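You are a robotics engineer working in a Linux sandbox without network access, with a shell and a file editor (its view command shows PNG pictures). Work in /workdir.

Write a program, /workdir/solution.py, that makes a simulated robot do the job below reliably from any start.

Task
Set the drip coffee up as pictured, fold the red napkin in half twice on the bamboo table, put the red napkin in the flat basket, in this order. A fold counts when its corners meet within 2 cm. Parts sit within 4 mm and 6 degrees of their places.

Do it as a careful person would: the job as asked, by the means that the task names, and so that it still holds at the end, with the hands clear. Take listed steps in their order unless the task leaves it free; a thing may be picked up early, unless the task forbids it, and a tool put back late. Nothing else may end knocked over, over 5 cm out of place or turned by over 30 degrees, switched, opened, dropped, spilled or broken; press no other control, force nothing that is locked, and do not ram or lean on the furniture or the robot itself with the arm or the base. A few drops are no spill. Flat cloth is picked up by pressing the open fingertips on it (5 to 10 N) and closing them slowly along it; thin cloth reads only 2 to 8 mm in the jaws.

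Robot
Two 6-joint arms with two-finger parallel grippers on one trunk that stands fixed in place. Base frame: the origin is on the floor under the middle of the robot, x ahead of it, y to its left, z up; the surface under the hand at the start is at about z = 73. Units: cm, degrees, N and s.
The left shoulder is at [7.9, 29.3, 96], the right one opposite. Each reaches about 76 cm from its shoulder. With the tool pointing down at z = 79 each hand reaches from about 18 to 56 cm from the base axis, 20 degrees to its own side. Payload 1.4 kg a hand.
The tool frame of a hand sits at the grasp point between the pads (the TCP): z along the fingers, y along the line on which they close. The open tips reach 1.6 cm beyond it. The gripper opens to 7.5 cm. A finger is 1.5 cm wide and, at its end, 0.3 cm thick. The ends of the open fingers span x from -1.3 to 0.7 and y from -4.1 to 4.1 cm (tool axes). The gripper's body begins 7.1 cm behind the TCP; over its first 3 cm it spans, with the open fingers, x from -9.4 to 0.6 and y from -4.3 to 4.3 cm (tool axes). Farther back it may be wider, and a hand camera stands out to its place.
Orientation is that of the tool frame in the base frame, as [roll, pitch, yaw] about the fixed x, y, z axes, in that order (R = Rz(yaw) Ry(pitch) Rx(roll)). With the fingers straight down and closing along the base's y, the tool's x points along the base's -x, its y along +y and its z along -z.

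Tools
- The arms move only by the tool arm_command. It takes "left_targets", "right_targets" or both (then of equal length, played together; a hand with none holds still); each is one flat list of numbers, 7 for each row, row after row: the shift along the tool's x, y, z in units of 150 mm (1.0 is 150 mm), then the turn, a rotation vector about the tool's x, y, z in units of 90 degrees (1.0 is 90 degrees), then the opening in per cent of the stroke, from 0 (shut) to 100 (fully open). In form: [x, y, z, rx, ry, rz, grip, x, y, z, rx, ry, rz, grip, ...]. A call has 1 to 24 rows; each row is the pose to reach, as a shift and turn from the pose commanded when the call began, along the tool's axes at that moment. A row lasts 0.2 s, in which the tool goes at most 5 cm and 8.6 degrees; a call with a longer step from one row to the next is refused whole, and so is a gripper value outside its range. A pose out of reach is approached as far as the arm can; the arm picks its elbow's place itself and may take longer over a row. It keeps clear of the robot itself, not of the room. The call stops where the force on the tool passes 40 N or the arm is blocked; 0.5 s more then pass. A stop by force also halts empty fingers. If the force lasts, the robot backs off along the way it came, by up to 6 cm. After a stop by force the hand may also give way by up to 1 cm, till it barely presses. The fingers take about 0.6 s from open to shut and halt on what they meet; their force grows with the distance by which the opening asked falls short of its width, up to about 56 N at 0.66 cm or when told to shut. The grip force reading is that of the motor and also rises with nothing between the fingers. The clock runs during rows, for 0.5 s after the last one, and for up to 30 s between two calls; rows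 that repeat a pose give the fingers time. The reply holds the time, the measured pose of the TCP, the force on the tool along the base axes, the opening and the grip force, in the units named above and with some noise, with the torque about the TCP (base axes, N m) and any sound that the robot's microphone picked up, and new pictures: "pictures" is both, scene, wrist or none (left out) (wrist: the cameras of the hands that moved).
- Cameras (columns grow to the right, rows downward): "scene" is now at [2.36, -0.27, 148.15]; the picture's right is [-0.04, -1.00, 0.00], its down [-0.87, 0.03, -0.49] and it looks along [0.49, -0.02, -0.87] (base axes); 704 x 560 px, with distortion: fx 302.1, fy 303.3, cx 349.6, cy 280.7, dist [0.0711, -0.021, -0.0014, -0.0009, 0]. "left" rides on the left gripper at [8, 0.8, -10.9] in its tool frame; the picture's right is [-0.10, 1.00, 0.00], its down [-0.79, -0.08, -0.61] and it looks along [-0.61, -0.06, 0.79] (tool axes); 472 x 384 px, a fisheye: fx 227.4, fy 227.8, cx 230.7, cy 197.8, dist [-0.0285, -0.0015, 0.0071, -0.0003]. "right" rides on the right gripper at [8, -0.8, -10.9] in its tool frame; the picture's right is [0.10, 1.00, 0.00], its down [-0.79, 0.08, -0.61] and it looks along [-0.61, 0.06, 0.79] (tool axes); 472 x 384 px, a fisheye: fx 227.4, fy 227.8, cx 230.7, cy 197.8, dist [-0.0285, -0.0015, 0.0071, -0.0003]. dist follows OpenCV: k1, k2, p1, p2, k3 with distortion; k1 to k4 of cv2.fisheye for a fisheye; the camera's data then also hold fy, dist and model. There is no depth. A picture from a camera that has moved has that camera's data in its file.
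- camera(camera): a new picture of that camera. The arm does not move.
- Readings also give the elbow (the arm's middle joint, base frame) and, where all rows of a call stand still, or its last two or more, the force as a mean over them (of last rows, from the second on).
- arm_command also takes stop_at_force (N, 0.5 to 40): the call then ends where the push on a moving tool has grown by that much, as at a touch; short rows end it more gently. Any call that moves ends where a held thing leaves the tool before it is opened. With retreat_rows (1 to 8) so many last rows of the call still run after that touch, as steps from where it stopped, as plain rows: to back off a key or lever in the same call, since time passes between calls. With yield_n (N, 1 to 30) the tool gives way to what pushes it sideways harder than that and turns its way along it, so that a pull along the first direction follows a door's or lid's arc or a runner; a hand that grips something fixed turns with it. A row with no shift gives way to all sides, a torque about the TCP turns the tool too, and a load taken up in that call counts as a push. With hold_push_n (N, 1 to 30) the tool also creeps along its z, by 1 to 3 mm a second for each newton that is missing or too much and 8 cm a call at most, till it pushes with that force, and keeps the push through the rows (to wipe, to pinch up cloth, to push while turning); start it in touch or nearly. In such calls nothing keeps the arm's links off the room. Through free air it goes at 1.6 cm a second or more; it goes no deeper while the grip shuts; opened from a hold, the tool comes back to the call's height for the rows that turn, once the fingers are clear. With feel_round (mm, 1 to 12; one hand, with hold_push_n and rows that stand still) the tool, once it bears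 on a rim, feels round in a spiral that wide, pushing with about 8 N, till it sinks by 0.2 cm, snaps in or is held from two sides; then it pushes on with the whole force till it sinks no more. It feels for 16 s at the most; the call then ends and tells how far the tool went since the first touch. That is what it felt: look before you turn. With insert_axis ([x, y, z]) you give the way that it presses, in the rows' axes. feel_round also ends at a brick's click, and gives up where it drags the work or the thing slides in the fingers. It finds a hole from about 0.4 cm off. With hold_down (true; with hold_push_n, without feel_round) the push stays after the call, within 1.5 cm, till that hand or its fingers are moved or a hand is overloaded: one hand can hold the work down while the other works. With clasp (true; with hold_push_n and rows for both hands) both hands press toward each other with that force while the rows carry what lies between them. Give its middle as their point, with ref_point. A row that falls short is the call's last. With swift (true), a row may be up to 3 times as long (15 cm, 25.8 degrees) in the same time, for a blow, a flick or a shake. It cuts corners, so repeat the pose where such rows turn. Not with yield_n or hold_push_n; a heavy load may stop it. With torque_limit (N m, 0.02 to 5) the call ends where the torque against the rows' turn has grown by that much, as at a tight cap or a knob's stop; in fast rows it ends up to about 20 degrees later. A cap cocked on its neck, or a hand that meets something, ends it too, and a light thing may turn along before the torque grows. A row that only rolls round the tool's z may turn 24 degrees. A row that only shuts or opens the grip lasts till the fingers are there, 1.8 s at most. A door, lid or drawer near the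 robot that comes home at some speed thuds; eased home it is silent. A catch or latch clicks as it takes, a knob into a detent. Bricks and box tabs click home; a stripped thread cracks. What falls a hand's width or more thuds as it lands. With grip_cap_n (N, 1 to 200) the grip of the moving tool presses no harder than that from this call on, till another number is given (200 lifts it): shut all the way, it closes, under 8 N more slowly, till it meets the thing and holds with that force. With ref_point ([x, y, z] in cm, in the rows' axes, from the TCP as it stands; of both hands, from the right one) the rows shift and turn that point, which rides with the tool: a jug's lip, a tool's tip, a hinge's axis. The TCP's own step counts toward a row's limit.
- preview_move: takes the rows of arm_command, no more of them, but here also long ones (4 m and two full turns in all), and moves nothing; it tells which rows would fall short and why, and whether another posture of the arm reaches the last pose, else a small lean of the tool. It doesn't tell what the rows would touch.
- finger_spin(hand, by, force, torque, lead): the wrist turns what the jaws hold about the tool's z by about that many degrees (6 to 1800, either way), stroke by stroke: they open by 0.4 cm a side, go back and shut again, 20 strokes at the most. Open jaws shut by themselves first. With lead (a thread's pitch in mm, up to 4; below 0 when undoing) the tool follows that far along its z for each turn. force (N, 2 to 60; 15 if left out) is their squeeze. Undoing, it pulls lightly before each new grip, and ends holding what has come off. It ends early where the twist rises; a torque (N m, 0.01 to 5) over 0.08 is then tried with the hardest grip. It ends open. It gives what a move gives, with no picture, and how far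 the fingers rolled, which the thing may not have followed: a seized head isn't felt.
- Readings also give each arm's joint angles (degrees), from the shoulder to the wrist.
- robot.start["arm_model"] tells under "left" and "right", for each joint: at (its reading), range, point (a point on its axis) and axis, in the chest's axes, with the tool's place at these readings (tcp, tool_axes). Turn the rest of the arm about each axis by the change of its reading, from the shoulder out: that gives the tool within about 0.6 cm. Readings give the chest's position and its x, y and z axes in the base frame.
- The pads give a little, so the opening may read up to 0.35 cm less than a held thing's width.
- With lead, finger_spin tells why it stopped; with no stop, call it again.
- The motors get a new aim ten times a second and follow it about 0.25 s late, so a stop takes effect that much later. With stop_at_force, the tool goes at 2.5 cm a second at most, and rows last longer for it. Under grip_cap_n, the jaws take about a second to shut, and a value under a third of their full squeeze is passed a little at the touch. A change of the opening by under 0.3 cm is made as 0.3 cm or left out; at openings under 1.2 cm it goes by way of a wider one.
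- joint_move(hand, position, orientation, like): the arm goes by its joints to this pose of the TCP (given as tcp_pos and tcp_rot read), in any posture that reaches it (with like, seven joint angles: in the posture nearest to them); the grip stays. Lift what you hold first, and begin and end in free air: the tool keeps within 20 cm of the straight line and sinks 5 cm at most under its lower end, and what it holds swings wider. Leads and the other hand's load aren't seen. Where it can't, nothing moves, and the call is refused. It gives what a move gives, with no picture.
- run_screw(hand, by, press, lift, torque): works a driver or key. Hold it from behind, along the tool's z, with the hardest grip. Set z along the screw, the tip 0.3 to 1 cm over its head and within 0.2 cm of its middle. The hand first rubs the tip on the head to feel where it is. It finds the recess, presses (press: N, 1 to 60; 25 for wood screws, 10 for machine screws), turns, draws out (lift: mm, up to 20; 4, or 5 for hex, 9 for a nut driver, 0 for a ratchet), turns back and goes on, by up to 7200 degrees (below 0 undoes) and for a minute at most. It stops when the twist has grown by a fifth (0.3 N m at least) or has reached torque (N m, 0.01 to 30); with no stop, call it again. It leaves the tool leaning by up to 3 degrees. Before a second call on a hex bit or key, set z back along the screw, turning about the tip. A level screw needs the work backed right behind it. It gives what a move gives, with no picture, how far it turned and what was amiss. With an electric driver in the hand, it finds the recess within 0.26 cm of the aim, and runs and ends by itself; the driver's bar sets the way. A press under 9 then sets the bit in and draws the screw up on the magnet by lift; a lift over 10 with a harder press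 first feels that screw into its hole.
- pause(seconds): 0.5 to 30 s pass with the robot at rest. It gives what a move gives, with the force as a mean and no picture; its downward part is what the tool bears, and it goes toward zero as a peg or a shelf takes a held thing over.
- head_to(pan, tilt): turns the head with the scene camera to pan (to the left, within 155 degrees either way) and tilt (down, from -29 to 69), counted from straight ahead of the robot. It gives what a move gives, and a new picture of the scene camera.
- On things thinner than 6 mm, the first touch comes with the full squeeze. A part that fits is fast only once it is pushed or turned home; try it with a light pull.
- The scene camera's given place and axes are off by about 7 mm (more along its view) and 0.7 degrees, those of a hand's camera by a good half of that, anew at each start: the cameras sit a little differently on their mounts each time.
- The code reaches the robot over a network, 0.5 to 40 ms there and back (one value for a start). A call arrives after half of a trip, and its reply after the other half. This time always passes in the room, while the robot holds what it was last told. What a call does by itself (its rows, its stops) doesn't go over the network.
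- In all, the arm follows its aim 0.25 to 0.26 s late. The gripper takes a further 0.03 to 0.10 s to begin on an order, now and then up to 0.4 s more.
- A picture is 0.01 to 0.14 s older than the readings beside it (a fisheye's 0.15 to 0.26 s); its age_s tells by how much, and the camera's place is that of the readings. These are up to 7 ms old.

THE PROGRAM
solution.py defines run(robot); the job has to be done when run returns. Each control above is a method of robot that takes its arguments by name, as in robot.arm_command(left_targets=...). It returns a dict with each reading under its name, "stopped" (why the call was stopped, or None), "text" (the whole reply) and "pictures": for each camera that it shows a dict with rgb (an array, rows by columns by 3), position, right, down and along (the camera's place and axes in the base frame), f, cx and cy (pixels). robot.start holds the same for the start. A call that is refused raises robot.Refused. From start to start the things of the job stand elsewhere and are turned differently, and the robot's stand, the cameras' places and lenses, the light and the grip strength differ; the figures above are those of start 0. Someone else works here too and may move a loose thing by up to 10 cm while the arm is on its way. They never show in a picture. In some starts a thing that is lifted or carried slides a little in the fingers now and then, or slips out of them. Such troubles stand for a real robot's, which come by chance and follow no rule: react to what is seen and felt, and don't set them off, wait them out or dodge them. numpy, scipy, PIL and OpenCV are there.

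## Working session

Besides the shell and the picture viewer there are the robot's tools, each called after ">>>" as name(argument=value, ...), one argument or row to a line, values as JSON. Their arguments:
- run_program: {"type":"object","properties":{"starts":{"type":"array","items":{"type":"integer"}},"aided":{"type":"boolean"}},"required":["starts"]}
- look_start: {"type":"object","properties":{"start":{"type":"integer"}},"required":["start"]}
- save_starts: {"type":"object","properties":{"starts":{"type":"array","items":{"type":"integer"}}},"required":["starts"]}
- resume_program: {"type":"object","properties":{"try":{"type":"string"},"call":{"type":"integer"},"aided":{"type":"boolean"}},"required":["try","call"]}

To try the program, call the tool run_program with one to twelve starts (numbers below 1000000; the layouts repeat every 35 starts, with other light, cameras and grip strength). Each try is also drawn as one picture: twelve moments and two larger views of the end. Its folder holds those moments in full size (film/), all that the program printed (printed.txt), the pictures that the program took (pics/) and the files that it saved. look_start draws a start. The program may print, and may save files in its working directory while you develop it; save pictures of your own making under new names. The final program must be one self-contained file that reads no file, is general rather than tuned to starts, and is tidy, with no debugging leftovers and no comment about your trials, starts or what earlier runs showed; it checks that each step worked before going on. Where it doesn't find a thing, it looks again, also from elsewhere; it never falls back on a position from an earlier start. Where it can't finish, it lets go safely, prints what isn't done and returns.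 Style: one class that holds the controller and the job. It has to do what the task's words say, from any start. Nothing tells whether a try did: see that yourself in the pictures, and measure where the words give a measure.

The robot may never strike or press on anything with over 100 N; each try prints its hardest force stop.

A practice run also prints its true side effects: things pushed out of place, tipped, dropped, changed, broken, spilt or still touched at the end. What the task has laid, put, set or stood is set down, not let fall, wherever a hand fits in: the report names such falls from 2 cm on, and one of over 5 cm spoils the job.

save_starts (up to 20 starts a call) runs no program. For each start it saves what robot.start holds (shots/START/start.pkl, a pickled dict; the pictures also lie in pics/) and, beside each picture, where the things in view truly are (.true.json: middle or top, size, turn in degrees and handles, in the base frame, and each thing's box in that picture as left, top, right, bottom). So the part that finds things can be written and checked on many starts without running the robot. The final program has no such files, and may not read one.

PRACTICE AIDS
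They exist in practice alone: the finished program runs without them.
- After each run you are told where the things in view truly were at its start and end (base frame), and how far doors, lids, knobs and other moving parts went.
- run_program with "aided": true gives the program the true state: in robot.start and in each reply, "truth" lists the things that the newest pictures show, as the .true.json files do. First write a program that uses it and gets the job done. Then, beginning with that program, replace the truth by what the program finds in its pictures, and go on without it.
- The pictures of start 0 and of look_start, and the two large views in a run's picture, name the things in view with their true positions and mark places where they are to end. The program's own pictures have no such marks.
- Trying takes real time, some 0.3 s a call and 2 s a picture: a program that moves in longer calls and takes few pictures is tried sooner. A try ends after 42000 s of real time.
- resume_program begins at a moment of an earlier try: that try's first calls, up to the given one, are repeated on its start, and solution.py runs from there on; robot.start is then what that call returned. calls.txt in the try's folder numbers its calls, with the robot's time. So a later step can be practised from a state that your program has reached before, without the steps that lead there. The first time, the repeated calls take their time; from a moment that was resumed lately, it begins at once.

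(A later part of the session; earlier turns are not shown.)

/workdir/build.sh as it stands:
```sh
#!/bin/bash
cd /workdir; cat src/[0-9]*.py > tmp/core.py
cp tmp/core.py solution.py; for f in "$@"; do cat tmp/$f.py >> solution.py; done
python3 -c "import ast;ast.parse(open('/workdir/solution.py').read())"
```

```bash
cd /workdir; cat src/70_napkin.py
```

```text
    # ------------------------------------------------------------ the napkin

    def find_napkin(self):
        """Looks the table over and finds the napkin; returns its length along its yaw and its width."""
        self.survey()
        picture, eye = self.pictures['scene'], self.eye('scene')
        spots = cloth_spots(picture, eye)
        if len(spots) * PITCH ** 2 < 100:
            raise RuntimeError('not found: napkin')
        self.corners, frame = cloth_corners(spots, self.yaw)
        self.cloth, self.yaw = spots[::7], heading(frame[:2, 0])
        self.edge = table_edge(picture, eye, frame[1, 3])
        return np.ptp(carry(invert(frame), spots)[:, :2], axis=0)

    def fit_open_napkin(self):
        for quarter in range(4):
            yaw = heading(self.corners[2:].sum(0) - self.corners[:2].sum(0)) + 90 * quarter
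            self.put('napkin', flat_frame(self.cloth.mean(0), yaw), [0.5, 0.5, 0.02, 0.1, 0.1, 2])
            if self.see('scene', 'napkin'):
                self.corners = np.roll(carry(self.pose('napkin'), CORNERS), quarter, 0)
                return
        del self.anchor['napkin']

    def spot_corner(self, hand, frame, side, within):
        """The shift that puts a frame on a corner in a hand's last picture, or None; cloth lies toward x and side."""
        picture, eye = self.pictures[hand], self.eye(hand)
        spots = carry(invert(frame), cloth_spots(picture, eye))[:, :2] * [1, side]
        spots = spots[(abs(spots - 1.5) < within + 2).all(1)]
        if len(spots) < 40:
            return None
        corner = spots[np.argmin(spots.sum(1))]
        for axis in (0, 1):
            along = spots[abs(spots[:, 1 - axis] - corner[1 - axis] - 1.3) < 0.7]
            corner[axis] = np.quantile(along[:, axis], 0.02) if len(along) else corner[axis]
        found = frame @ shift(corner[0], side * corner[1])
        around = carry(invert(eye) @ found, [[x, side * y, 0] for x, y in itertools.product((-0.9, 0, 1), repeat=2)])
        if abs(corner).max() < within and sample(picture['clear'], project(picture, around)).min() > 0.9:
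            return (found - frame)[:3, 3]
        return None

    def spot_side(self, hand, frame, _, within):
        """Does the same for the middle of a side of the folded napkin."""
        x, y, _ = carry(invert(frame), cloth_spots(self.pictures[hand], self.eye(hand))).T
        if np.sum((x < 8) & (abs(y - V['inset']) < 2)) * PITCH ** 2 < 7:
            return None
        middle = np.array([np.quantile(x[abs(y - V['inset']) < 2], 0.01), np.quantile(y[x < 8], [0.01, 0.99]).mean()])
        return frame[:3, :2] @ middle if abs(middle).max() < within else None

    def gauge(self, hand, frame, within):
        """Learns a hand's height from how large the check looks beside a corner; tells whether it lies flat there."""
        def miss(x):
            eye = self.eye(hand, x)
            ways = rays @ eye[:3, :3].T
            spots = eye[:3, 3] + ways * (patch[2, 3] - eye[2, 3]) / ways[:, 2:]
            return (norm(spots[:2] - spots[2:], axis=1) / 2 - CHECK) / 0.04

        step = self.spot_corner(hand, frame, SIDE[hand], within)
        if step is None:
            return False
        patch = shift(*step) @ frame @ shift(2.7, 3.7 * SIDE[hand], 0.15)
        steps = check_steps(self.pictures[hand], self.eye(hand), patch)
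        if steps is not None:
            rays = carry(invert(self.eye(hand)) @ patch, np.column_stack([[*steps, *-steps], np.zeros(4)]))
            self.learn(miss, hand)
        return steps is not None

    def track(self, frames, doubts, side, hem=True):
        """Corrects the hands' frames on their corners; a corner not yet seen moves with the other."""
        spot = self.spot_corner if hem else self.spot_side
        steps = {hand: spot(hand, frames[hand], side * SIDE[hand], doubt) for hand, doubt in doubts.items()}
        for (hand, step), other in zip(steps.items(), reversed(steps.values())):
            if step is not None:
                frames[hand], doubts[hand] = shift(*step) @ frames[hand], max(doubts[hand] / 2, 1.5)
            elif other is not None and doubts[hand] > 3:
                frames[hand] = shift(*other) @ frames[hand]
            else:
                doubts[hand] = min(1.5 * doubts[hand], 6)

    def lead(self, *aims, level=(), upright=10, onward=(0, 0, 0), **options):
        """Moves the hands' fingertips through spots, each hand tilted so that it has room there and a step onward."""
        ways = {hand: [] for hand in aims[0]}
        for aim in aims:
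            tools, tilts = ease(aim, self.poses(), self.tilts, level, self.tools(), 0, upright, onward)
            self.tilts.update(tilts)
            for hand, way in ways.items():
                way.append(self.reading_for(hand, tools[hand]))
        if not self.glide(ways, **options):
            for hand in ways:
                self.settle(hand)
            self.glide({hand: way[-1:] for hand, way in ways.items()}, **options)
            if self.reading['stopped'] or max(norm((tools[hand] - self.tool(hand))[:3, 3]) for hand in ways) > 3:
                raise RuntimeError('the arms did not get to where they were sent')
        return tools

    def press(self, ways, share, force):
        """Presses open fingers down and rolls each hand until both bear, the one toward its way the more by a share."""
        rolls, steps = dict.fromkeys(ways, 0.0), dict.fromkeys(ways, 1.2)
        for tries in range(8):
            rows = {}
            for hand, roll in rolls.items():
                tips = shift(*carry(self.aim[hand], TIPS)) @ turn(2, heading(ways[hand]))
                rolled = tips @ turn(1, roll) @ invert(tips) @ self.aim[hand]
                rows[hand] = [(rolled, self.gap[hand])] * (5 if tries else 10)
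            self.play(rows, hold_push_n=force)
            for hand, before in rolls.items():
                miss = share - self.lever(hand, ways[hand]) / (self.gap[hand] / 2)
                steps[hand] = max(steps[hand] * (0.6 if miss * before < 0 else 1), 0.3)
                rolls[hand] = np.sign(miss) * steps[hand] * (miss < -0.5 or miss > 0.5 and steps[hand] > 0.3)
            if not any(rolls.values()):
                break
        for hand in (hand for hand, roll in rolls.items() if share and not roll):
            self.learn(lambda x: self.on_table(hand, ways[hand], x), hand)

    def on_table(self, hand, way, x):
        """The misfit of a pressed hand whose finger toward way stands on the cloth, and the other on the table."""
        tool = self.tool(hand, x)
        roll = np.degrees(tool[2, 1]) * np.sign(tool[:3, 1] @ way)
        return np.array([(carry(tool, TIPS)[2] - TABLE - 0.05) / 0.25, (roll - 1.3) / 1.0])

    def lever(self, hand, way):
        """How far toward way from the middle of the fingertips the table bears on them."""
        push = np.array(self.reading[hand + '_force'])
        moment = 100 * np.array(self.reading[hand + '_moment']) - np.cross(self.tool(hand)[:3, :3] @ TIPS, push)
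        return moment @ np.cross(way, [0, 0, 1]) / max(push[2], 3)

    def holds_cloth(self, hand):
        return self.gap[hand] == 0 and 0.07 < self.reading[hand + '_finger_gap'] < 2.0 and not self.load(hand)

    def pinch(self, frames, facings, insets, layers, deep, upright=10, retries=2):
        """Gathers cloth between the fingers and lifts it a little. Returns how far along y the hands hold it.

        Each hand has a frame on a hem, with x into the cloth, and pinches at an inset along its y. The inner finger
        stands deep on the cloth while the outer one sweeps up the hem from the table.
        """
        def aim(hand):
            return carry(frames[hand], [deep - wide / 2, insets[hand], 0]), heading(ways[hand]) + 90 * facings[hand]

        def over(hand, z):
            (spot, yaw), (swing, lean, _) = aim(hand), self.tilts[hand]
            spot = spot + carry(turn(2, yaw + swing), [-z * np.tan(np.radians(lean)) - 0.012 * lean, 0, z])
            return tips_pose(spot, yaw + swing, lean, -(1 + 0.8 * layers) * facings[hand])

        def tilt(guesses):
            aims = {hand: aim(hand) for hand in frames}
            self.tilts.update(ease(aims, self.poses(), guesses, frames, self.tools(), wide, upright)[1])

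        def closing(hand, start, gap):
            pose, gap = gathering(self.aim[hand], ways[hand], start, gap, lower, follow)
            creep = (layers == 2) * (0.42 + 1.68 * np.tan(np.radians(self.tilts[hand][1]))) * (start - gap) / wide
            return shift(*carry(turn(2, aim(hand)[1]), [-creep, 0, 0])) @ pose, gap

        (wide, share, lower, follow), height = PINCHES[layers], 0.5 * layers - 0.3
        ways, doubts = {hand: frame[:3, 0] for hand, frame in frames.items()}, dict.fromkeys(frames, min(3 + layers, 5))
        tilt(None)
        for hand in frames:
            self.travel(hand, over(hand, 9), gap=wide, look=True)
        for z in (height + 4, height + 1):
            self.track(frames, doubts, 1, layers < 4)
            tilt(self.tilts)
            self.glide({hand: [self.reading_for(hand, over(hand, z))] for hand in frames}, speed=2.0, look=True)
        self.anchor.pop('napkin', None)
        self.track(frames, doubts, 1, layers < 4)
        if max(doubts.values()) >= 6:
            raise RuntimeError("the napkin's hem is not where it was")
        for hand, _ in itertools.product(frames, range(2)):
            if norm((over(hand, height + 0.7) - self.tool(hand))[:2, 3]) > 0.2:
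                self.nudge(hand, over(hand, height + 0.7))
        held = {hand: insets[hand] + carry(self.tool(hand) - over(hand, height + 0.7), TIPS) @ frame[:3, 1]
                for hand, frame in frames.items()}
        self.press(ways, share, PINCH_FORCE)
        for _ in range(4):
            starts = {hand: self.reading[hand + '_finger_gap'] for hand in frames}
            steps = [*np.linspace(1, 0, int(max(starts.values()) / 0.35) + 2)[1:], 0, 0]
            rows = {hand: [closing(hand, start, start * step) for step in steps] for hand, start in starts.items()}
            if self.play(rows, look=True, hold_push_n=PINCH_FORCE):
                break
        self.rise(frames, 3, 0)
        empty = {hand: frame for hand, frame in frames.items() if not self.holds_cloth(hand)}
        if empty and not retries:
            raise RuntimeError('the fingers did not catch the napkin')
        return held | self.pinch(empty, facings, insets, layers, deep, upright, retries - 1) if empty else held

    def near_corners(self):
        """A frame in the middle of the near side with x along the napkin, and like frames on that side's ends."""
        yaw = heading(self.corners[2:].sum(0) - self.corners[:2].sum(0))
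        ends = {hand: flat_frame(corner, yaw) for hand, corner in zip(SIDE, self.corners)}
        return flat_frame(self.corners[:2].mean(0), yaw), ends

    def align(self, tools):
        for (hand, goal), _ in itertools.product(tools.items(), range(2)):
            if abs(goal - self.tool(hand))[:3, 3].max() > 0.25:
                self.nudge(hand, goal)

    def strain(self):
        """How much closer the hands should be: more than the taut hem between them holds them back."""
        way = turn(2, heading(carry(self.tool('left') - self.tool('right'), TIPS)))[:3, 0]
        pull = sum(side * way @ (self.read(hand) - self.aim[hand])[:3, 3] for hand, side in SIDE.items())
        return pull + 0.5 if pull > 0.35 else 0

    def open_toward(self, moves, gap):
        """Opens the fingers while each hand makes a small move."""
        shares = [*np.linspace(0, 1, int(5 + max(map(norm, moves.values()))))[1:], 1]
        rows = {hand: [(shift(*move * share) @ self.aim[hand], gap * share) for share in shares]
                for hand, move in moves.items()}
        if not self.play(rows, look=True):
            self.play({hand: [(self.aim[hand], gap)] * 3 for hand in moves}, look=True)

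    def rise(self, hands, height, gap=None, back=0.0):
        """Lifts hands, and draws them back along their lean by a share of the height."""
        ways = {hand: [shift(*self.aim[hand][:2, 2] * -back * height, height) @ self.aim[hand]] for hand in hands}
        self.glide(ways, gap=gap, speed=1.5, look=True)
        for hand in hands:
            self.settle(hand)

    def retire(self, hands, height, leaving=None):
        """Takes hands up off the cloth, and then those that are leaving toward their own sides."""
        self.rise(hands, height, back=0.5)
        aims = {}
        for hand in leaving or hands:
            spot, yaw = carry(self.tool(hand), TIPS), heading(-self.tool(hand)[:2, 0])
            aims[hand] = np.array([0.55 * spot[0] + 16, spot[1] - 17 * SIDE[hand], TABLE + 17]), 0.6 * yaw
        self.lead(aims)

    def touch(self, aims, onward, gap=0.0, roll=0.0):
        """Presses fingertips on the cloth at spots, the hands leaning as little as lets them move onward."""
        ends = {hand: (spot + onward, yaw) for hand, (spot, yaw) in aims.items()}
        self.tilts.update(ease(ends, self.poses(), None, aims, self.tools(), 3, 4)[1])
        for z in (6, 2.2):
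            poses = {}
            for hand, (spot, yaw) in aims.items():
                swing, lean, _ = self.tilts[hand]
                above = spot + carry(turn(2, yaw + swing), [-z * np.tan(np.radians(lean)), 0, z])
                poses[hand] = tips_pose(above, yaw + swing, lean, roll)
            self.glide({hand: [self.reading_for(hand, poses[hand])] for hand in aims}, gap=gap, speed=2.0, look=z < 3)
        self.align(poses)
        self.play({hand: [(self.aim[hand], gap)] * 10 for hand in aims}, look=True, hold_push_n=SLIDE_FORCE)

    def smooth(self, corner, facing, lift):
        """Strokes a creased hem flat toward a corner, a frame with x into the cloth.

        One finger of the left hand holds the cloth down while the other, higher by lift, opens over the hem.
        """
        way, start, end = corner[:3, 0], 1.3, 7.4
        aim = carry(corner, [end - 0.5 - start / 2, 1.6 * facing, 0]), heading(way) + 90 * facing
        self.touch({'left': aim}, -3 * way, start, facing * np.degrees(lift / (start + 0.3)))
        gaps = np.minimum(np.arange(start + 0.4, end + 0.8, 0.4), end)
        rows = [gathering(self.aim['left'], way, start, gap, -lift, 0.55) for gap in gaps]
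        self.play({'left': rows}, look=True, hold_push_n=SLIDE_FORCE)

    def draw_back(self, facings, width, room):
        """Slides the napkin under shut fingers from the table's edge and the trunk, until its near hem has room."""
        start = self.near_corners()[0]
        way = start[:3, 0] * (max(self.edge + room, 27) - self.corners[:2, 0].min())
        if way[0] > 1.5:
            self.anchor.pop('napkin', None)
            for hand, pose in ease(line_aims(start, 11, 12, width + 4, facings), self.poses())[0].items():
                self.travel(hand, pose, gap=0)
            self.touch(line_aims(start, 13, 0, width, facings), way)
            self.glide({hand: [shift(*way) @ self.aim[hand]] for hand in facings}, speed=0.8, hold_push_n=SLIDE_FORCE)
            self.rise(facings, 8)
            self.corners += way

    def first_fold(self):
        """Lifts the napkin by its near corners, lays its lower half down and the upper half back on it."""
        def aims(frame, x, z):
            return line_aims(frame, x, z, width, facings)

        def over(x, z):
            """The hands over the lower corners, short of them by the cloth that their fingers have gathered."""
            short = {'left': (3.7 + 0.07 * max(self.tilts['left'][1] - 29, 0), -0.05), 'right': (2.5, V['rs'])}
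            return {hand: (carry(ends[hand], [x + along, held[hand] + aside, z]), heading(site[:2, 0]) + 90)
                    for hand, (along, aside) in short.items()}

        self.fit_open_napkin()
        self.draw_back({'left': -0.5, 'right': 0.5}, 22, 3.5)
        facings, site = {'left': 1, 'right': 1}, strip_site(self.poses(), self.edge, self.corners[:, 1].max())
        start, frames = self.near_corners()
        lean = ease(line_aims(site, 4, 3, 27.5, facings), self.poses(), None, SIDE)[1]['left'][1]
        held = self.pinch(frames, facings, {'left': -1.4, 'right': 1.2}, 1, 3.5, np.clip(lean - 5, 10, 24))
        width, hang = norm(self.corners[0] - self.corners[1]) + held['left'] - held['right'], SQUARE - 2.6
        self.lead(aims(start, 4, 6), aims(start, 7, 17), aims(start, 9, hang + 2), speed=2.0, look=True)
        swing = (blend(start @ shift(9), site @ shift(-2), share) for share in (0.25, 0.5, 0.75, 1))
        self.lead(*(aims(frame, 0, hang + 2) for frame in swing), speed=2.0, look=True)
        for tries in range(3):
            if tries:
                self.lead(aims(site, 10, hang - 10), aims(site, -2, hang + 2), speed=2.0)
            self.lead(*(aims(site, x, hang - down) for x, down in ((3.5, 3), (10, 10), (17, 17))), speed=1.5, look=True)
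            ends = {hand: site @ shift(y=-SIDE[hand] * SQUARE / 2) for hand in SIDE}
            doubts, flat = dict.fromkeys(SIDE, 6), False
            for x, z in ((8, 6.5), (3, 3.2)):
                self.track(ends, doubts, 1)
                self.lead(over(x, z), level=SIDE if z < 5 else (), speed=1.5, look=True)
                doubts['left'] = max(doubts['left'], 4)
                flat |= self.gauge('left', ends['left'], doubts['left'])
            if flat:
                break
        self.track(ends, doubts, 1)
        self.lead(over(0, 2), level=SIDE, speed=1.5, look=True)
        self.track(ends, doubts, 1)
        ends = {hand: end @ shift(y=SIDE[hand] * self.strain() / 2) for hand, end in ends.items()}
        self.align(self.lead(over(0, 2), level=SIDE, speed=1.0))
        self.open_toward(dict.fromkeys(SIDE, -0.9 * site[:3, 0]), 3)
        self.retire(SIDE, 6, ['right'])
        self.park('right')
        self.yaw = heading(site[:2, 1])
        self.flatten({'left': ends['right'] @ turn(2, 90)})

    def flatten(self, frames):
        """Strokes along the crease that a pinch has left at the strip's near open corner."""
        doubts = {'left': 4}
        for z in (9, 5):
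            aims = {'left': (carry(frames['left'], [3, -1.5, z]), heading(frames['left'][:2, 0]) - 90)}
            self.travel('left', ease(aims, self.poses(), None, SIDE, self.tools())[0]['left'], gap=5, look=True)
            self.track(frames, doubts, 1)
        self.smooth(frames['left'], -1, 0.45)
        self.rise(['left'], 7)

    def take_open_corner(self):
        """Pinches the strip's two loose layers, and tells where it holds them.

        A first pinch only creases them alike. It is repeated for as long as the jaws feel too much or too little.
        """
        depths = 3.5, 3.0, 2.7, 3.2, 2.9
        for tries, deep in enumerate(depths, 1):
            self.draw_back({'left': -0.5}, 0, 4.4)
            frames = {'left': self.near_corners()[1]['left']}
            held = self.pinch(frames, {'left': -1}, {'left': -1.0}, 2, deep, 8)
            gap, force = self.reading['left_finger_gap'], self.reading['left_finger_force']
            if tries == len(depths) or tries > 1 and 0.26 - 0.002 * force < gap < 0.5:
                return held
            self.open_toward({'left': -0.9 * frames['left'][:3, 0]}, 3)
            self.rise(['left'], 6)
            self.flatten(frames)
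            self.find_napkin()

    def shortfall(self, corner, length):
        """How much nearer than length the fold lies to a corner in the left hand's last picture."""
        x, y, _ = carry(invert(corner), cloth_spots(self.pictures['left'], self.eye('left'))).T
        beside = x[(y > 1.5) & (y < 4)]
        return length - np.quantile(beside, 0.996) if len(beside) > 300 else 0

    def second_fold(self):
        """Lifts the strip's near end over to its far end, and lays it again where the fold is not in the middle."""
        def over(x, z, hands=SIDE):
            return {hand: (carry(ends[hand], [short - x, wide * (hand == 'right') - held[hand] + 0.25, z]),
                           heading(way) + 90 * facings[hand]) for hand in hands}

        def follow():
            """Keeps track of the far corner, which the upper half may drag along; tells how far it has gone ahead."""
            before, doubts['left'] = ends['left'], max(doubts['left'], 2.5)
            self.track(ends, doubts, -1)
            ends['right'] = ends['left']
            return way @ (ends['left'] - before)[:3, 3]

        facings, held = {'left': -1, 'right': 1}, self.take_open_corner()
        start, frames = self.near_corners()
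        way = start[:3, 0]
        self.go('left', tips_pose([*carry(self.tool('left'), TIPS)[:2], TABLE + 1.3], heading(way) - 90, 44), speed=2.0)
        held |= self.pinch({'right': frames['right']}, facings, {'right': 1.2}, 2, 3.5, 20)
        back = max(self.corners[2:, 0].mean() - max(47, self.edge + 18), 0)
        ends, doubts = dict.fromkeys(SIDE, flat_frame(self.corners[3] - back * way, heading(way) + 180)), {'left': 7}
        short, wide, style = 3.1, 13.5, dict(level=['left'], upright=4, onward=1.5 * way, speed=1.5, look=True)
        self.lead(over(short - 24.8, 6), speed=1.5, look=True)
        wide -= self.strain()
        self.lead(over(short - 20.8, 10), over(short - 14.3, 11), **style)
        follow()
        descent = LANDING
        for spare in reversed(range(3)):
            beyond = 0
            for x, z, length, weight in descent:
                wide -= self.strain()
                self.lead(over(x, z), **style)
                dragged = follow() > 0.7
                beyond += weight and weight * self.shortfall(ends['left'], length)
            if not spare or not dragged and (spare < 2 or abs(beyond) < 0.5):
                break
            short += np.clip(beyond, -1.0, 1.5) if spare == 2 else 0
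            descent = LANDING[1 if dragged or beyond > 0 else 2:]
        wide -= self.strain()
        self.align(self.lead(over(0, 1.6, ['right']), **style))
        self.open_toward({'right': 1.5 * way}, 3)
        self.retire(['right'], 7)
        self.align(self.lead(over(0, 1.1, ['left']), **{**style, 'upright': 6}))
        self.open_toward({'left': 1.2 * way + [0, 0, 0.3]}, 3.5)
        self.rise(['left'], 6)
        self.smooth(ends['left'], 1, 0.2)
        self.retire(['left'], 7)

    def fold(self):
        """Folds the napkin until its outline is that of four layers."""
        for _ in range(3):
            length, width = self.find_napkin()
            if max(length, width) < 21:
                return
            if length < 26 or 21 < width < 26:
                break
            (self.first_fold if width > 21 else self.second_fold)()
        raise RuntimeError('the napkin does not lie fit for folding')

    def swivel(self, start, end):
        """Slides and turns the folded napkin from one frame to another under the left hand's open fingertips."""
        def way(yaw, z=0.0):
            return [tips_pose(carry(frame, [0, 0, z]), heading(frame[:2, 0]) + yaw, 3) for frame in frames]

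        def effort(yaw):
            return sum(norm(strains('left', pose, 7, poses)) + abs(joints('left', pose)[5]) / 100 for pose in way(yaw))

        poses, frames = self.poses(), [blend(start, end, share) for share in np.linspace(0, 1, 5)]
        yaw = min(range(-180, 180, 10), key=effort)
        self.travel('left', way(yaw, 7)[0], gap=7, look=True)
        self.go('left', way(yaw, 2.5)[0], speed=2.0)
        for before, *steps in (frames[:3], frames[2:]):
            self.press({'left': self.tool('left')[:3, 1] * [1, 1, 0]}, 0, SLIDE_FORCE)
            tools = (step @ invert(before) @ self.tool('left') for step in steps)
            self.go('left', *tools, speed=1.3, look=True, hold_push_n=SLIDE_FORCE)
        self.retire(['left'], 7)
        self.yaw += 0.8 * untwist(invert(start) @ end)[5]

    def lane(self):
        """How far ahead the folded napkin passes between the table's edge and the server."""
        nearest = carry(self.pose('server'), [[x, y, 0] for x in (-6.4, 6.4) for y in (-4.7, 4.7)])[:, 0].min()
        return max(min(self.pose('basket')[0, 3], nearest - 12.5, 45), self.edge + 10)

    def line_up(self):
        """Brings the folded napkin into its lane, within the right hand's reach and with its last fold ahead."""
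        x = self.lane()
        end = flat_frame([x, max(30 - np.sqrt(49 ** 2 - (x - 6) ** 2), -5)], 95)
        for _ in range(3):
            start = flat_frame(self.cloth.mean(0), self.yaw)
            if norm((end - start)[:3, 3]) < 5 and abs(untwist(invert(start) @ end)[5]) < 25:
                return
            self.swivel(start, end)
            self.find_napkin()

    def draw_into_basket(self):
        """Draws the folded napkin by its last fold over the table and the basket's rim."""
        spine, inset = self.near_corners()[0], V['inset']
        self.pinch({'right': spine}, {'right': -1}, {'right': inset}, 4, V['deep'])
        start, basket = flat_frame(carry(self.tool('right'), TIPS), heading(spine[:2, 0]) + 180), self.pose('basket')
        end = flat_frame(basket[:3, 3], (heading(basket[:2, 0]) + 45) % 90 - 135)
        gate = np.array([self.lane() - inset / 2, min(end[1, 3] + 19, start[1, 3] - 4), TABLE])
        rim = carry(end, [-10, 0.3 * carry(invert(end), gate)[1] + inset, 0])
        askew, ahead, yaws = heading([7, inset]), np.hypot(8.2 - V['deep'], inset), [heading(end[:2, 0])]
        for _ in range(4):
            goal = end[:3, 3] + ahead * turn(2, yaws[-1])[:3, 0]
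            path = [start[:3, 3], carry(start, [2, 0, 0]), gate, rim, (rim + goal) / 2, goal, goal]
            yaws = trailing(path, heading(start[:2, 0]) - askew)
        aims = [{'right': (spot + [0, 0, z], yaw + askew + 90)}
                for spot, yaw, z in zip(path[1:], yaws, (3.5, 3.5, 6, 6, 3.5, 2))]
        self.lead(*aims[:3], speed=1.2, look=True)
        self.lead(*aims[3:5], speed=1.2, look=True)
        self.align(self.lead(aims[5], level=['right'], speed=1.0, look=True))
        self.open_toward({'right': 0.6 * turn(2, yaws[-1] + askew)[:3, 0]}, 3.2)
        self.rise(['right'], 8)
        self.yaw = yaws[-1] + askew + 180

    def share_in_basket(self):
        self.find_napkin()
        return np.mean(abs(carry(invert(self.pose('basket')), self.cloth)[:, :2]).max(1) < 11)

    def stow(self):
        if self.share_in_basket() < 0.1:
            self.line_up()
            self.draw_into_basket()
        if self.share_in_basket() < 0.9:
            raise RuntimeError('the napkin does not lie in the basket')
```

```bash
cd /workdir; cat > tmp/vars.py <<'EOF'

VARS={1260:dict(inset=5.2,deep=2.8,rs=1.05),1261:dict(inset=3.3,deep=2.6,rs=1.65),1263:dict(inset=-3.8,deep=2.2,rs=1.05),
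1264:dict(inset=5.2,deep=2.8,rs=1.65),1266:dict(inset=3.3,deep=2.6,rs=1.05),1268:dict(inset=-3.8,deep=2.2,rs=1.65),
1270:dict(inset=5.2,deep=2.8,rs=1.05),1273:dict(inset=3.3,deep=2.6,rs=1.65),1274:dict(inset=-3.8,deep=2.2,rs=1.05),
1276:dict(inset=5.2,deep=2.8,rs=1.65),1279:dict(inset=3.3,deep=2.6,rs=1.05),1293:dict(inset=-3.8,deep=2.2,rs=1.65)}
EOF
./build.sh; cd tmp; cat mock.py | head -80; time python3 mock.py inset=3.3 deep=2.6 0 1 2>&1 | tail -20
```

```text
# kinematic dry run of the napkin steps on layouts: worst joint leeway, hand-hand room, clearance
import sys,traceback
from plan2 import *
import core,re
V=core.V=dict(far=47,stow=1,rs=1.05,inset=.5,deep=2.0)
def rpy(T):
    R=T[:3,:3];return [np.degrees(np.arctan2(R[2,1],R[2,2])),np.degrees(-np.arcsin(R[2,0])),np.degrees(np.arctan2(R[1,0],R[0,0]))]
class Fake:
    Refused=KeyError
    def __init__(s,P):
        s.P=P;s.T={h:tool_pose([22,-41*SIDE[h],100],-20*SIDE[h]) for h in SIDE};s.g={h:7.5 for h in SIDE};s.t=0;s.w={};s.start=s.rep();s.n=0
    def rep(s):
        r={'stopped':None,'text':'','clock':s.t,'pictures':{h:dict(position=[0,0,0],right=[1,0,0],down=[0,1,0],along=[0,0,1]) for h in (*SIDE,'scene')}}
        for h in SIDE: r.update({h+'_tcp_pos':s.T[h][:3,3],h+'_tcp_rot':rpy(s.T[h]),h+'_finger_gap':max(s.g[h],.2),h+'_joint angles':[0]*7,h+'_finger_force':40,h+'_force':[0,0,0],h+'_moment':[0,0,0]})
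        return r
    def arm_command(s,left_targets=None,right_targets=None,**o):
        R={h:np.reshape(t,(-1,7)) for h,t in (('left',left_targets),('right',right_targets)) if t};T0=dict(s.T);s.n+=1
        w='>'.join(f.name for f in traceback.extract_stack() if f.name in Job.__dict__ and f.name not in('play','glide','go'))
        for i in range(len(next(iter(R.values())))):
            s.t+=.2
            for h,r in R.items():
                T=T0[h]@twist(r[i,:6]*np.repeat([15,90],3));d=untwist(invert(s.T[h])@T)
                if 'hold_push_n' not in o: assert norm(d[:3])<5 and norm(d[3:])<8.6,(w,d)
                if 'hold_push_n' in o: T=T@shift(z=max(carry(T,TIPS)[2]-73.1,0)/-T[2,2])
                s.T[h]=T;s.g[h]=r[i,6]*.075
                if V.get('vv') and h=='right' and 'second_fold>re' in w: print(w,carry(T,TIPS),np.array(rpy(T)),'%.1f %.1f'%(clearance([T],s.g[h],s.P,('table','basket')),room_between(s.T)),min(s.P,key=lambda n:clearance([T],s.g[h],{n:s.P[n]})))
                m=s.w.setdefault(w.split('>')[0],{})
                for k,v in ((h[0]+'lee',leeway(h,T)),(h[0]+'clr',clearance([T],s.g[h],s.P,('table','basket'))),('room',room_between(s.T))):
                    if v<m.get(k,(99,))[0]: m[k]=(v,w.split('>',1)[-1])
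        return s.rep()
    def joint_move(s,**k): return s.rep()
    def head_to(s,**k): return s.rep()
class M(Job):
    def P(s,*a): pass
    def observe(s,*a): return set(FOUND)
    def spot_corner(s,h,f,*a): return np.zeros(3)
    spot_side=spot_corner
    def lever(s,*a): return 0
    left_behind=lever
    def find_napkin(s):
        s.survey()
        if any(f.name=='take_open_corner' for f in traceback.extract_stack()): return
        s.k=getattr(s,'k',-1)+1
        if s.k in(1,2) :
            F=s.last[0];B=carry(F,[7,15,0])[0]-max(V['far'],s.edge+18)
            C=carry(F,[[0,15,0],[0,-15,0],[15,-15,0],[15,15,0]] if s.k==1 else [[0,15-B,0],[0,-B,0],[15,-B,0],[15,15-B,0]])
            s.corners=cloth_corners(C,s.yaw)[0]
        s.cloth=s.corners
        return np.array([15,15])
    def swivel(s,a,b):
        Job.swivel(s,a,b);s.corners=carry(b@invert(a),s.corners);s.yaw=heading(b[:2,0]);s.note_+=' sw%s'%b[:2,3]
    def share_in_basket(s): s.find_napkin();s.q_=getattr(s,'q_',-1)+1;return s.q_
    def gauge(s,*a): return True
    def shortfall(s,*a): return 0
    def draw_back(s,f,w,r):
        Job.draw_back(s,f,w,r)
        if w: s.last=strip_site(s.poses(),s.edge,s.corners[:,1].max()),0
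    def fit_open_napkin(s): s.put('napkin',flat_frame(s.corners.mean(0),0),[0]*6)
    def say(s,t,hands): s.note_=getattr(s,'note_','')+' '+t+str([s.tilts[h].round() for h in hands]).replace(' ','').replace('.','')
    def track(s,f,d,side,*a):
        if side<0: s.say('a',SIDE)
        Job.track(s,f,d,side,*a)
    def press(s,f,*a): Job.press(s,f,*a);s.say('p',f);s.at=carry(s.tool(list(f)[0]),TIPS)
    def touch(s,aims,*a): Job.touch(s,aims,*a);s.say('t',aims)
    def open_toward(s,hands,*a):
        s.say('',hands);Job.open_toward(s,hands,*a)
        if s.k>=2: s.corners=s.corners+(carry(s.tool(list(hands)[0]),TIPS)-s.at)*[1,1,0]
def dry(k,steps=None,v=False):
    P,C,edge=world(k);f=Fake(P);j=M(f);j.x[:]=0;j.missed=set();j.corners=C;j.edge=edge
    for n in FOUND: j.put(n,P[n],[0]*6)
    j.fixtures['card']=P['card'];out=''
    for st in steps or ('first_fold','second_fold','stow')[:2+V['stow']]:
        try: j.find_napkin();getattr(j,st)()
        except Exception: traceback.print_exc();break
        st=st;out+=' | '+st[:5]+' '+' '.join('%s %.1f %s'%(k,*x) for k,x in f.w.get(st,{}).items() if x[0]<(2 if 'lee' in k else .3))
        if v and st[0]=='f': out+=' at %s th%.0f'%(j.last[0][:2,3],heading(j.last[0][:2,1]))
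    print(k,'t%.0f n%d'%(f.t,f.n),out,j.note_.replace('array','').replace('(','').replace(')',''),flush=True)
if __name__=='__main__':
    for a in sys.argv[1:]:
        if '=' in a: exec('V[%r]=%s'%tuple(a.split('=',1)))
0 t232 n110  | first  at [45. 24.] th10 | secon  | stow   p[[0,21,0],[0,21,0]] [[-8,30,0],[22,23,0]] t[[0,4,0]] p[[0,8,0]] [[0,8,0]] t[[0,4,0]] p[[0,8,0]] p[[-0,20,0]] a[[-1,6,0],[-1,48,4]] a[[-0,6,0],[-1,48,4]] a[[-0,6,0],[-1,48,4]] a[[-2,6,-0],[-5,48,4]] a[[-2,11,0],[-13,44,7]] [[-13,44,7]] [[-0,6,0]] t[[0,4,0]] p[[0,10,-0]] p[[0,10,-0]] sw[37. -5.] p[[-0,10,0]] [[-0,10,0]]
1 t231 n112  | first llee 1.0 pinch>travel at [50. 15.] th10 | secon  | stow   p[[-0,22,0],[-5,26,0]] [[-12,32,-0],[-1,28,0]] t[[0,4,0]] p[[0,8,0]] [[0,8,0]] t[[0,4,0]] p[[0,8,0]] p[[-0,20,0]] a[[1,7,0],[1,47,-1]] a[[1,7,0],[1,47,-1]] a[[1,7,0],[1,47,-1]] a[[1,6,0],[1,47,-1]] a[[1,6,0],[1,48,-1]] [[1,48,0]] [[-0,6,0]] t[[0,4,0]] p[[-0,10,0]] p[[-0,10,0]] sw[43. -2.] p[[-0,10,0]] [[-0,10,0]]
real	0m29.850s
user	0m30.315s
sys	0m0.088s
```

```bash
cd /workdir; cat tmp/k2.py tmp/rp.py; cat tmp/o.py tmp/o6.py
```

```text
from seq import *
import re
S=[]
for r,name in (('053_start1236','tumbler'),('053_start1238','tea'),('035_start667','pot'),('014_start44','phin')):
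    L=load(r);T=open('/workdir/runs/%s/out.txt'%r).read();k=T.index('slipped')
    last=int(re.findall(r'obs(\d+)',T[:k])[-1]);E=[e for e in L if e['i']>last][:14];n=0
    for e in E:
        t=e['state']['truth'][NM[name]];p=pic(e)
        if e['cam']=='scene': eye=camera_pose(p)@twist(e['state']['x'][:6])
        else:
            try: eye=job(e).eye(e['cam'])
            except Exception: continue
        u=project(p,carry(invert(eye),[t['centre']]))[0]
        if not(20<u[0]<p['rgb'].shape[1]-20 and 20<u[1]<p['rgb'].shape[0]-(20 if e['cam']=='scene' else 110)): continue
        S.append((r,name,e['i'],e['cam'],p,eye,t,e['state']['reading'].get(e['cam']+'_finger_gap'),e['state']['mount'].get(e['cam'])))
        p=dict(p,planes=colour_planes(p['rgb']));p['clear']=np.ones(p['planes'].shape[:2],'f4');tint=table_tint(p)
        a=np.arange(12)*np.pi/6;P=np.add(t['centre'],np.column_stack([np.cos(a),np.sin(a),0*a]));v=sample(p['planes'],project(p,carry(invert(eye),P)))-tint
        print(r,name,e['i'],e['cam'],t['centre'],v.mean(0),v.std(0))
pickle.dump(S,open('fallen.pkl','wb'))
import pickle,cv2,numpy as np,sys,glob,copy
sys.path.insert(0,'/workdir/tmp')
import core as c
from core import *
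from mont import mont
from shapefit import drawfit,NM
np.set_printoptions(precision=2,suppress=True,linewidth=170)
def load(run):
    L=[]
    for n in sorted(glob.glob('/workdir/runs/'+run+'/log*.pkl')):
        f=open(n,'rb')
        while True:
            try: L.append(pickle.load(f))
            except Exception: break
    return L
def pic(e): return dict(e['pic'],rgb=cv2.imdecode(e['png'],1))
def job(e):
    j=Job.__new__(Job);j.__dict__.update(copy.deepcopy(e['state']));j.pictures={};return j
def show(j,cam,sc=2,names=None):
    p=j.pictures[cam];P={n:j.pose(n) for n in j.anchor}
    return drawfit(p,p['rgb'],j.eye(cam),P,sc,names)
def crop(j,cam,name,im,sc,half=110,z=3):
    u=project(j.pictures[cam],carry(invert(j.eye(cam))@j.pose(name),[0,0,z]))
    x,y=int(u[0]*sc),int(u[1]*sc);h=int(half*sc)
    im=cv2.copyMakeBorder(im,h,h,h,h,0);return im[max(y,0):max(y,0)+2*h,max(x,0):max(x,0)+2*h]
if __name__=='__main__':
    L=load(sys.argv[1]);name=sys.argv[2];ims=[];sc=float(sys.argv[3]);half=int(sys.argv[4])
    for a in sys.argv[5:]:
        raw=a.endswith('r');e=L[int(a.rstrip('r'))];j=job(e);j.observe(e['cam'],pic(e))
        im=show(j,e['cam'],sc,['basket'] if raw else None)
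        if raw: im=cv2.resize(pic(e)['rgb'][...,::-1],None,fx=sc,fy=sc,interpolation=cv2.INTER_CUBIC)
        if name!='all': im=crop(j,e['cam'],name,im,sc,half)
        im=np.ascontiguousarray(im);cv2.putText(im,a,(5,20),0,.7,(0,255,255),2);ims.append(im)
    cv2.imwrite('/workdir/tmp/a.png',mont(ims,max(1,min(len(ims),1400//ims[0].shape[1]))))
# o.py RUN: napkin offsets per phase, from out.txt alone
import re,glob,sys,numpy as np
from numpy.linalg import norm
np.set_printoptions(precision=1,suppress=True,linewidth=200)
def parse(d):
    R=[];pend=[];last=''
    for l in open(d+'/out.txt'):
        if l.startswith('    NAP'):
            v=[float(x) for x in re.findall(r'-?\d+\.?\d*(?:e-?\d+)?',l[7:])];cam=l.split()[2]
            e=dict(i=int(v[0]),cam=cam,C=np.reshape(v[1:13],(4,3)),open=v[13] if len(v)>13 else 1,where='survey',last=last);R.append(e)
            if cam!='s': pend.append(e)
        elif l[0]=='#':
            w=l.split()[3]
            for e in pend: e['where']=w;e['t']=l.split()[1]
            pend=[];last=next((n for n in('first_fold','second_fold','swivel','draw_into_basket') if n in w),last)
    return R
def phases(R):
    S=[]
    for e in R:
        w=e['where'];tag=None
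        if e['open']>.9: continue
        if e['cam']=='s': tag={'first_fold':'F1','second_fold':'F2','swivel':'SW','draw_into_basket':'END'}.get(e['last'])
        elif 'second_fold' in w: tag='opn'+e['cam'] if w.endswith('open_toward') else 'pre' if w.endswith('smooth>touch') else 'pin'+e['cam'] if w.endswith('pinch>rise') else None
        elif 'basket' in w: tag='cap' if w.endswith('pinch>rise') else 'cal' if w.endswith('basket>lead') else None
        if not tag: continue
        if S and S[-1][0]==tag: S.pop()
        S.append((tag,e))
    return S
def rot(a): c,s=np.cos(np.radians(a)),np.sin(np.radians(a));return np.array([[c,-s,0],[s,c,0],[0,0,1]])
def hd(v): return np.degrees(np.arctan2(v[1],v[0]))
def show(d,tags=()):
    o=open(d+'/out.txt').read();print(d.split('start')[-1],[l[3:40] for l in o.split('\n') if l[:2]=='>>'][:8]);a=0;out=[]
    for tag,e in phases(parse(d)):
        C=e['C'];one=norm(C[0]-C[1])>20
        if one: a=hd(C[3]-C[2])
        b=a if one or tag in('F2','pre','opnl','opnr') else a+85 if tag in('SW','cap') else 90
        if tag in('SW','cap'): b=90
        D=(C-C[3])@rot(b);f=lambda v:'%4.1f,%4.1f,%4.1f'%tuple(v);out.append((tag,one,D))
        if tags and tag not in tags: continue
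        if one: print('   %-4s#%d a%3.0f 0-3 %s | 1-2 %s'%(tag,e['i'],a,f(D[0]),f(D[1]-D[2])))
        else: print('   %-4s#%d c0 %s | c1 %s | c2 %s MAX %.1f xy %.1f mid %.1f'%(tag,e['i'],f(D[0]),f(D[1]),f(D[2]),norm(C[:,None]-C,axis=2).max(),norm(C[:,None,:2]-C[:,:2],axis=2).max(),norm(C-C.mean(0),axis=1).max()))
    return out
if __name__=='__main__':
    for d in sorted(glob.glob('/workdir/runs/'+sys.argv[1]+'*')): show(d,sys.argv[2:])
from o import *
for run in sys.argv[1:]:
  for d in sorted(glob.glob('/workdir/runs/'+run+'*')):
    R=parse(d);T=open(d+'/out.txt').read();L=T.split('\n')
    K=[k for k,e in enumerate(R) if e['last'] in('second_fold','swivel','draw_into_basket') and e['cam']=='r' and ('basket' in e['where'] or 'stow' in e['where'] or 'carry' in e['where'])]
    K2=[k for k in K if R[k]['where'].endswith('pinch>rise')]
    if not K2 or norm(R[-1]['C'][0]-R[-1]['C'][1])>20: continue
    f=lambda e:((e['C']-e['C'][3])@rot(90))[:3,:2]
    a,b,c=f(R[K2[0]-2]),f(R[K2[-1]]),f(R[-1]);g=[l for l in L if l[:1]=='#' and 'pinch>rise r' in l][-1].split('gap')[1]
    print(d[-13:-10],d[-4:],([l for l in L if l[:1]=='{']+[''])[0][:14],'gap',g[:11],'n',len(K2),'pinch du',(b-a)[:,0],'dv',(b-a)[:,1],'| total du',(c-a)[:,0],'dv',(c-a)[:,1],'| end MAX %.1f from %.1f'%tuple(norm(e['C'][:,None]-e['C'],axis=2).max() for e in(R[-1],R[K2[0]-2])))
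```

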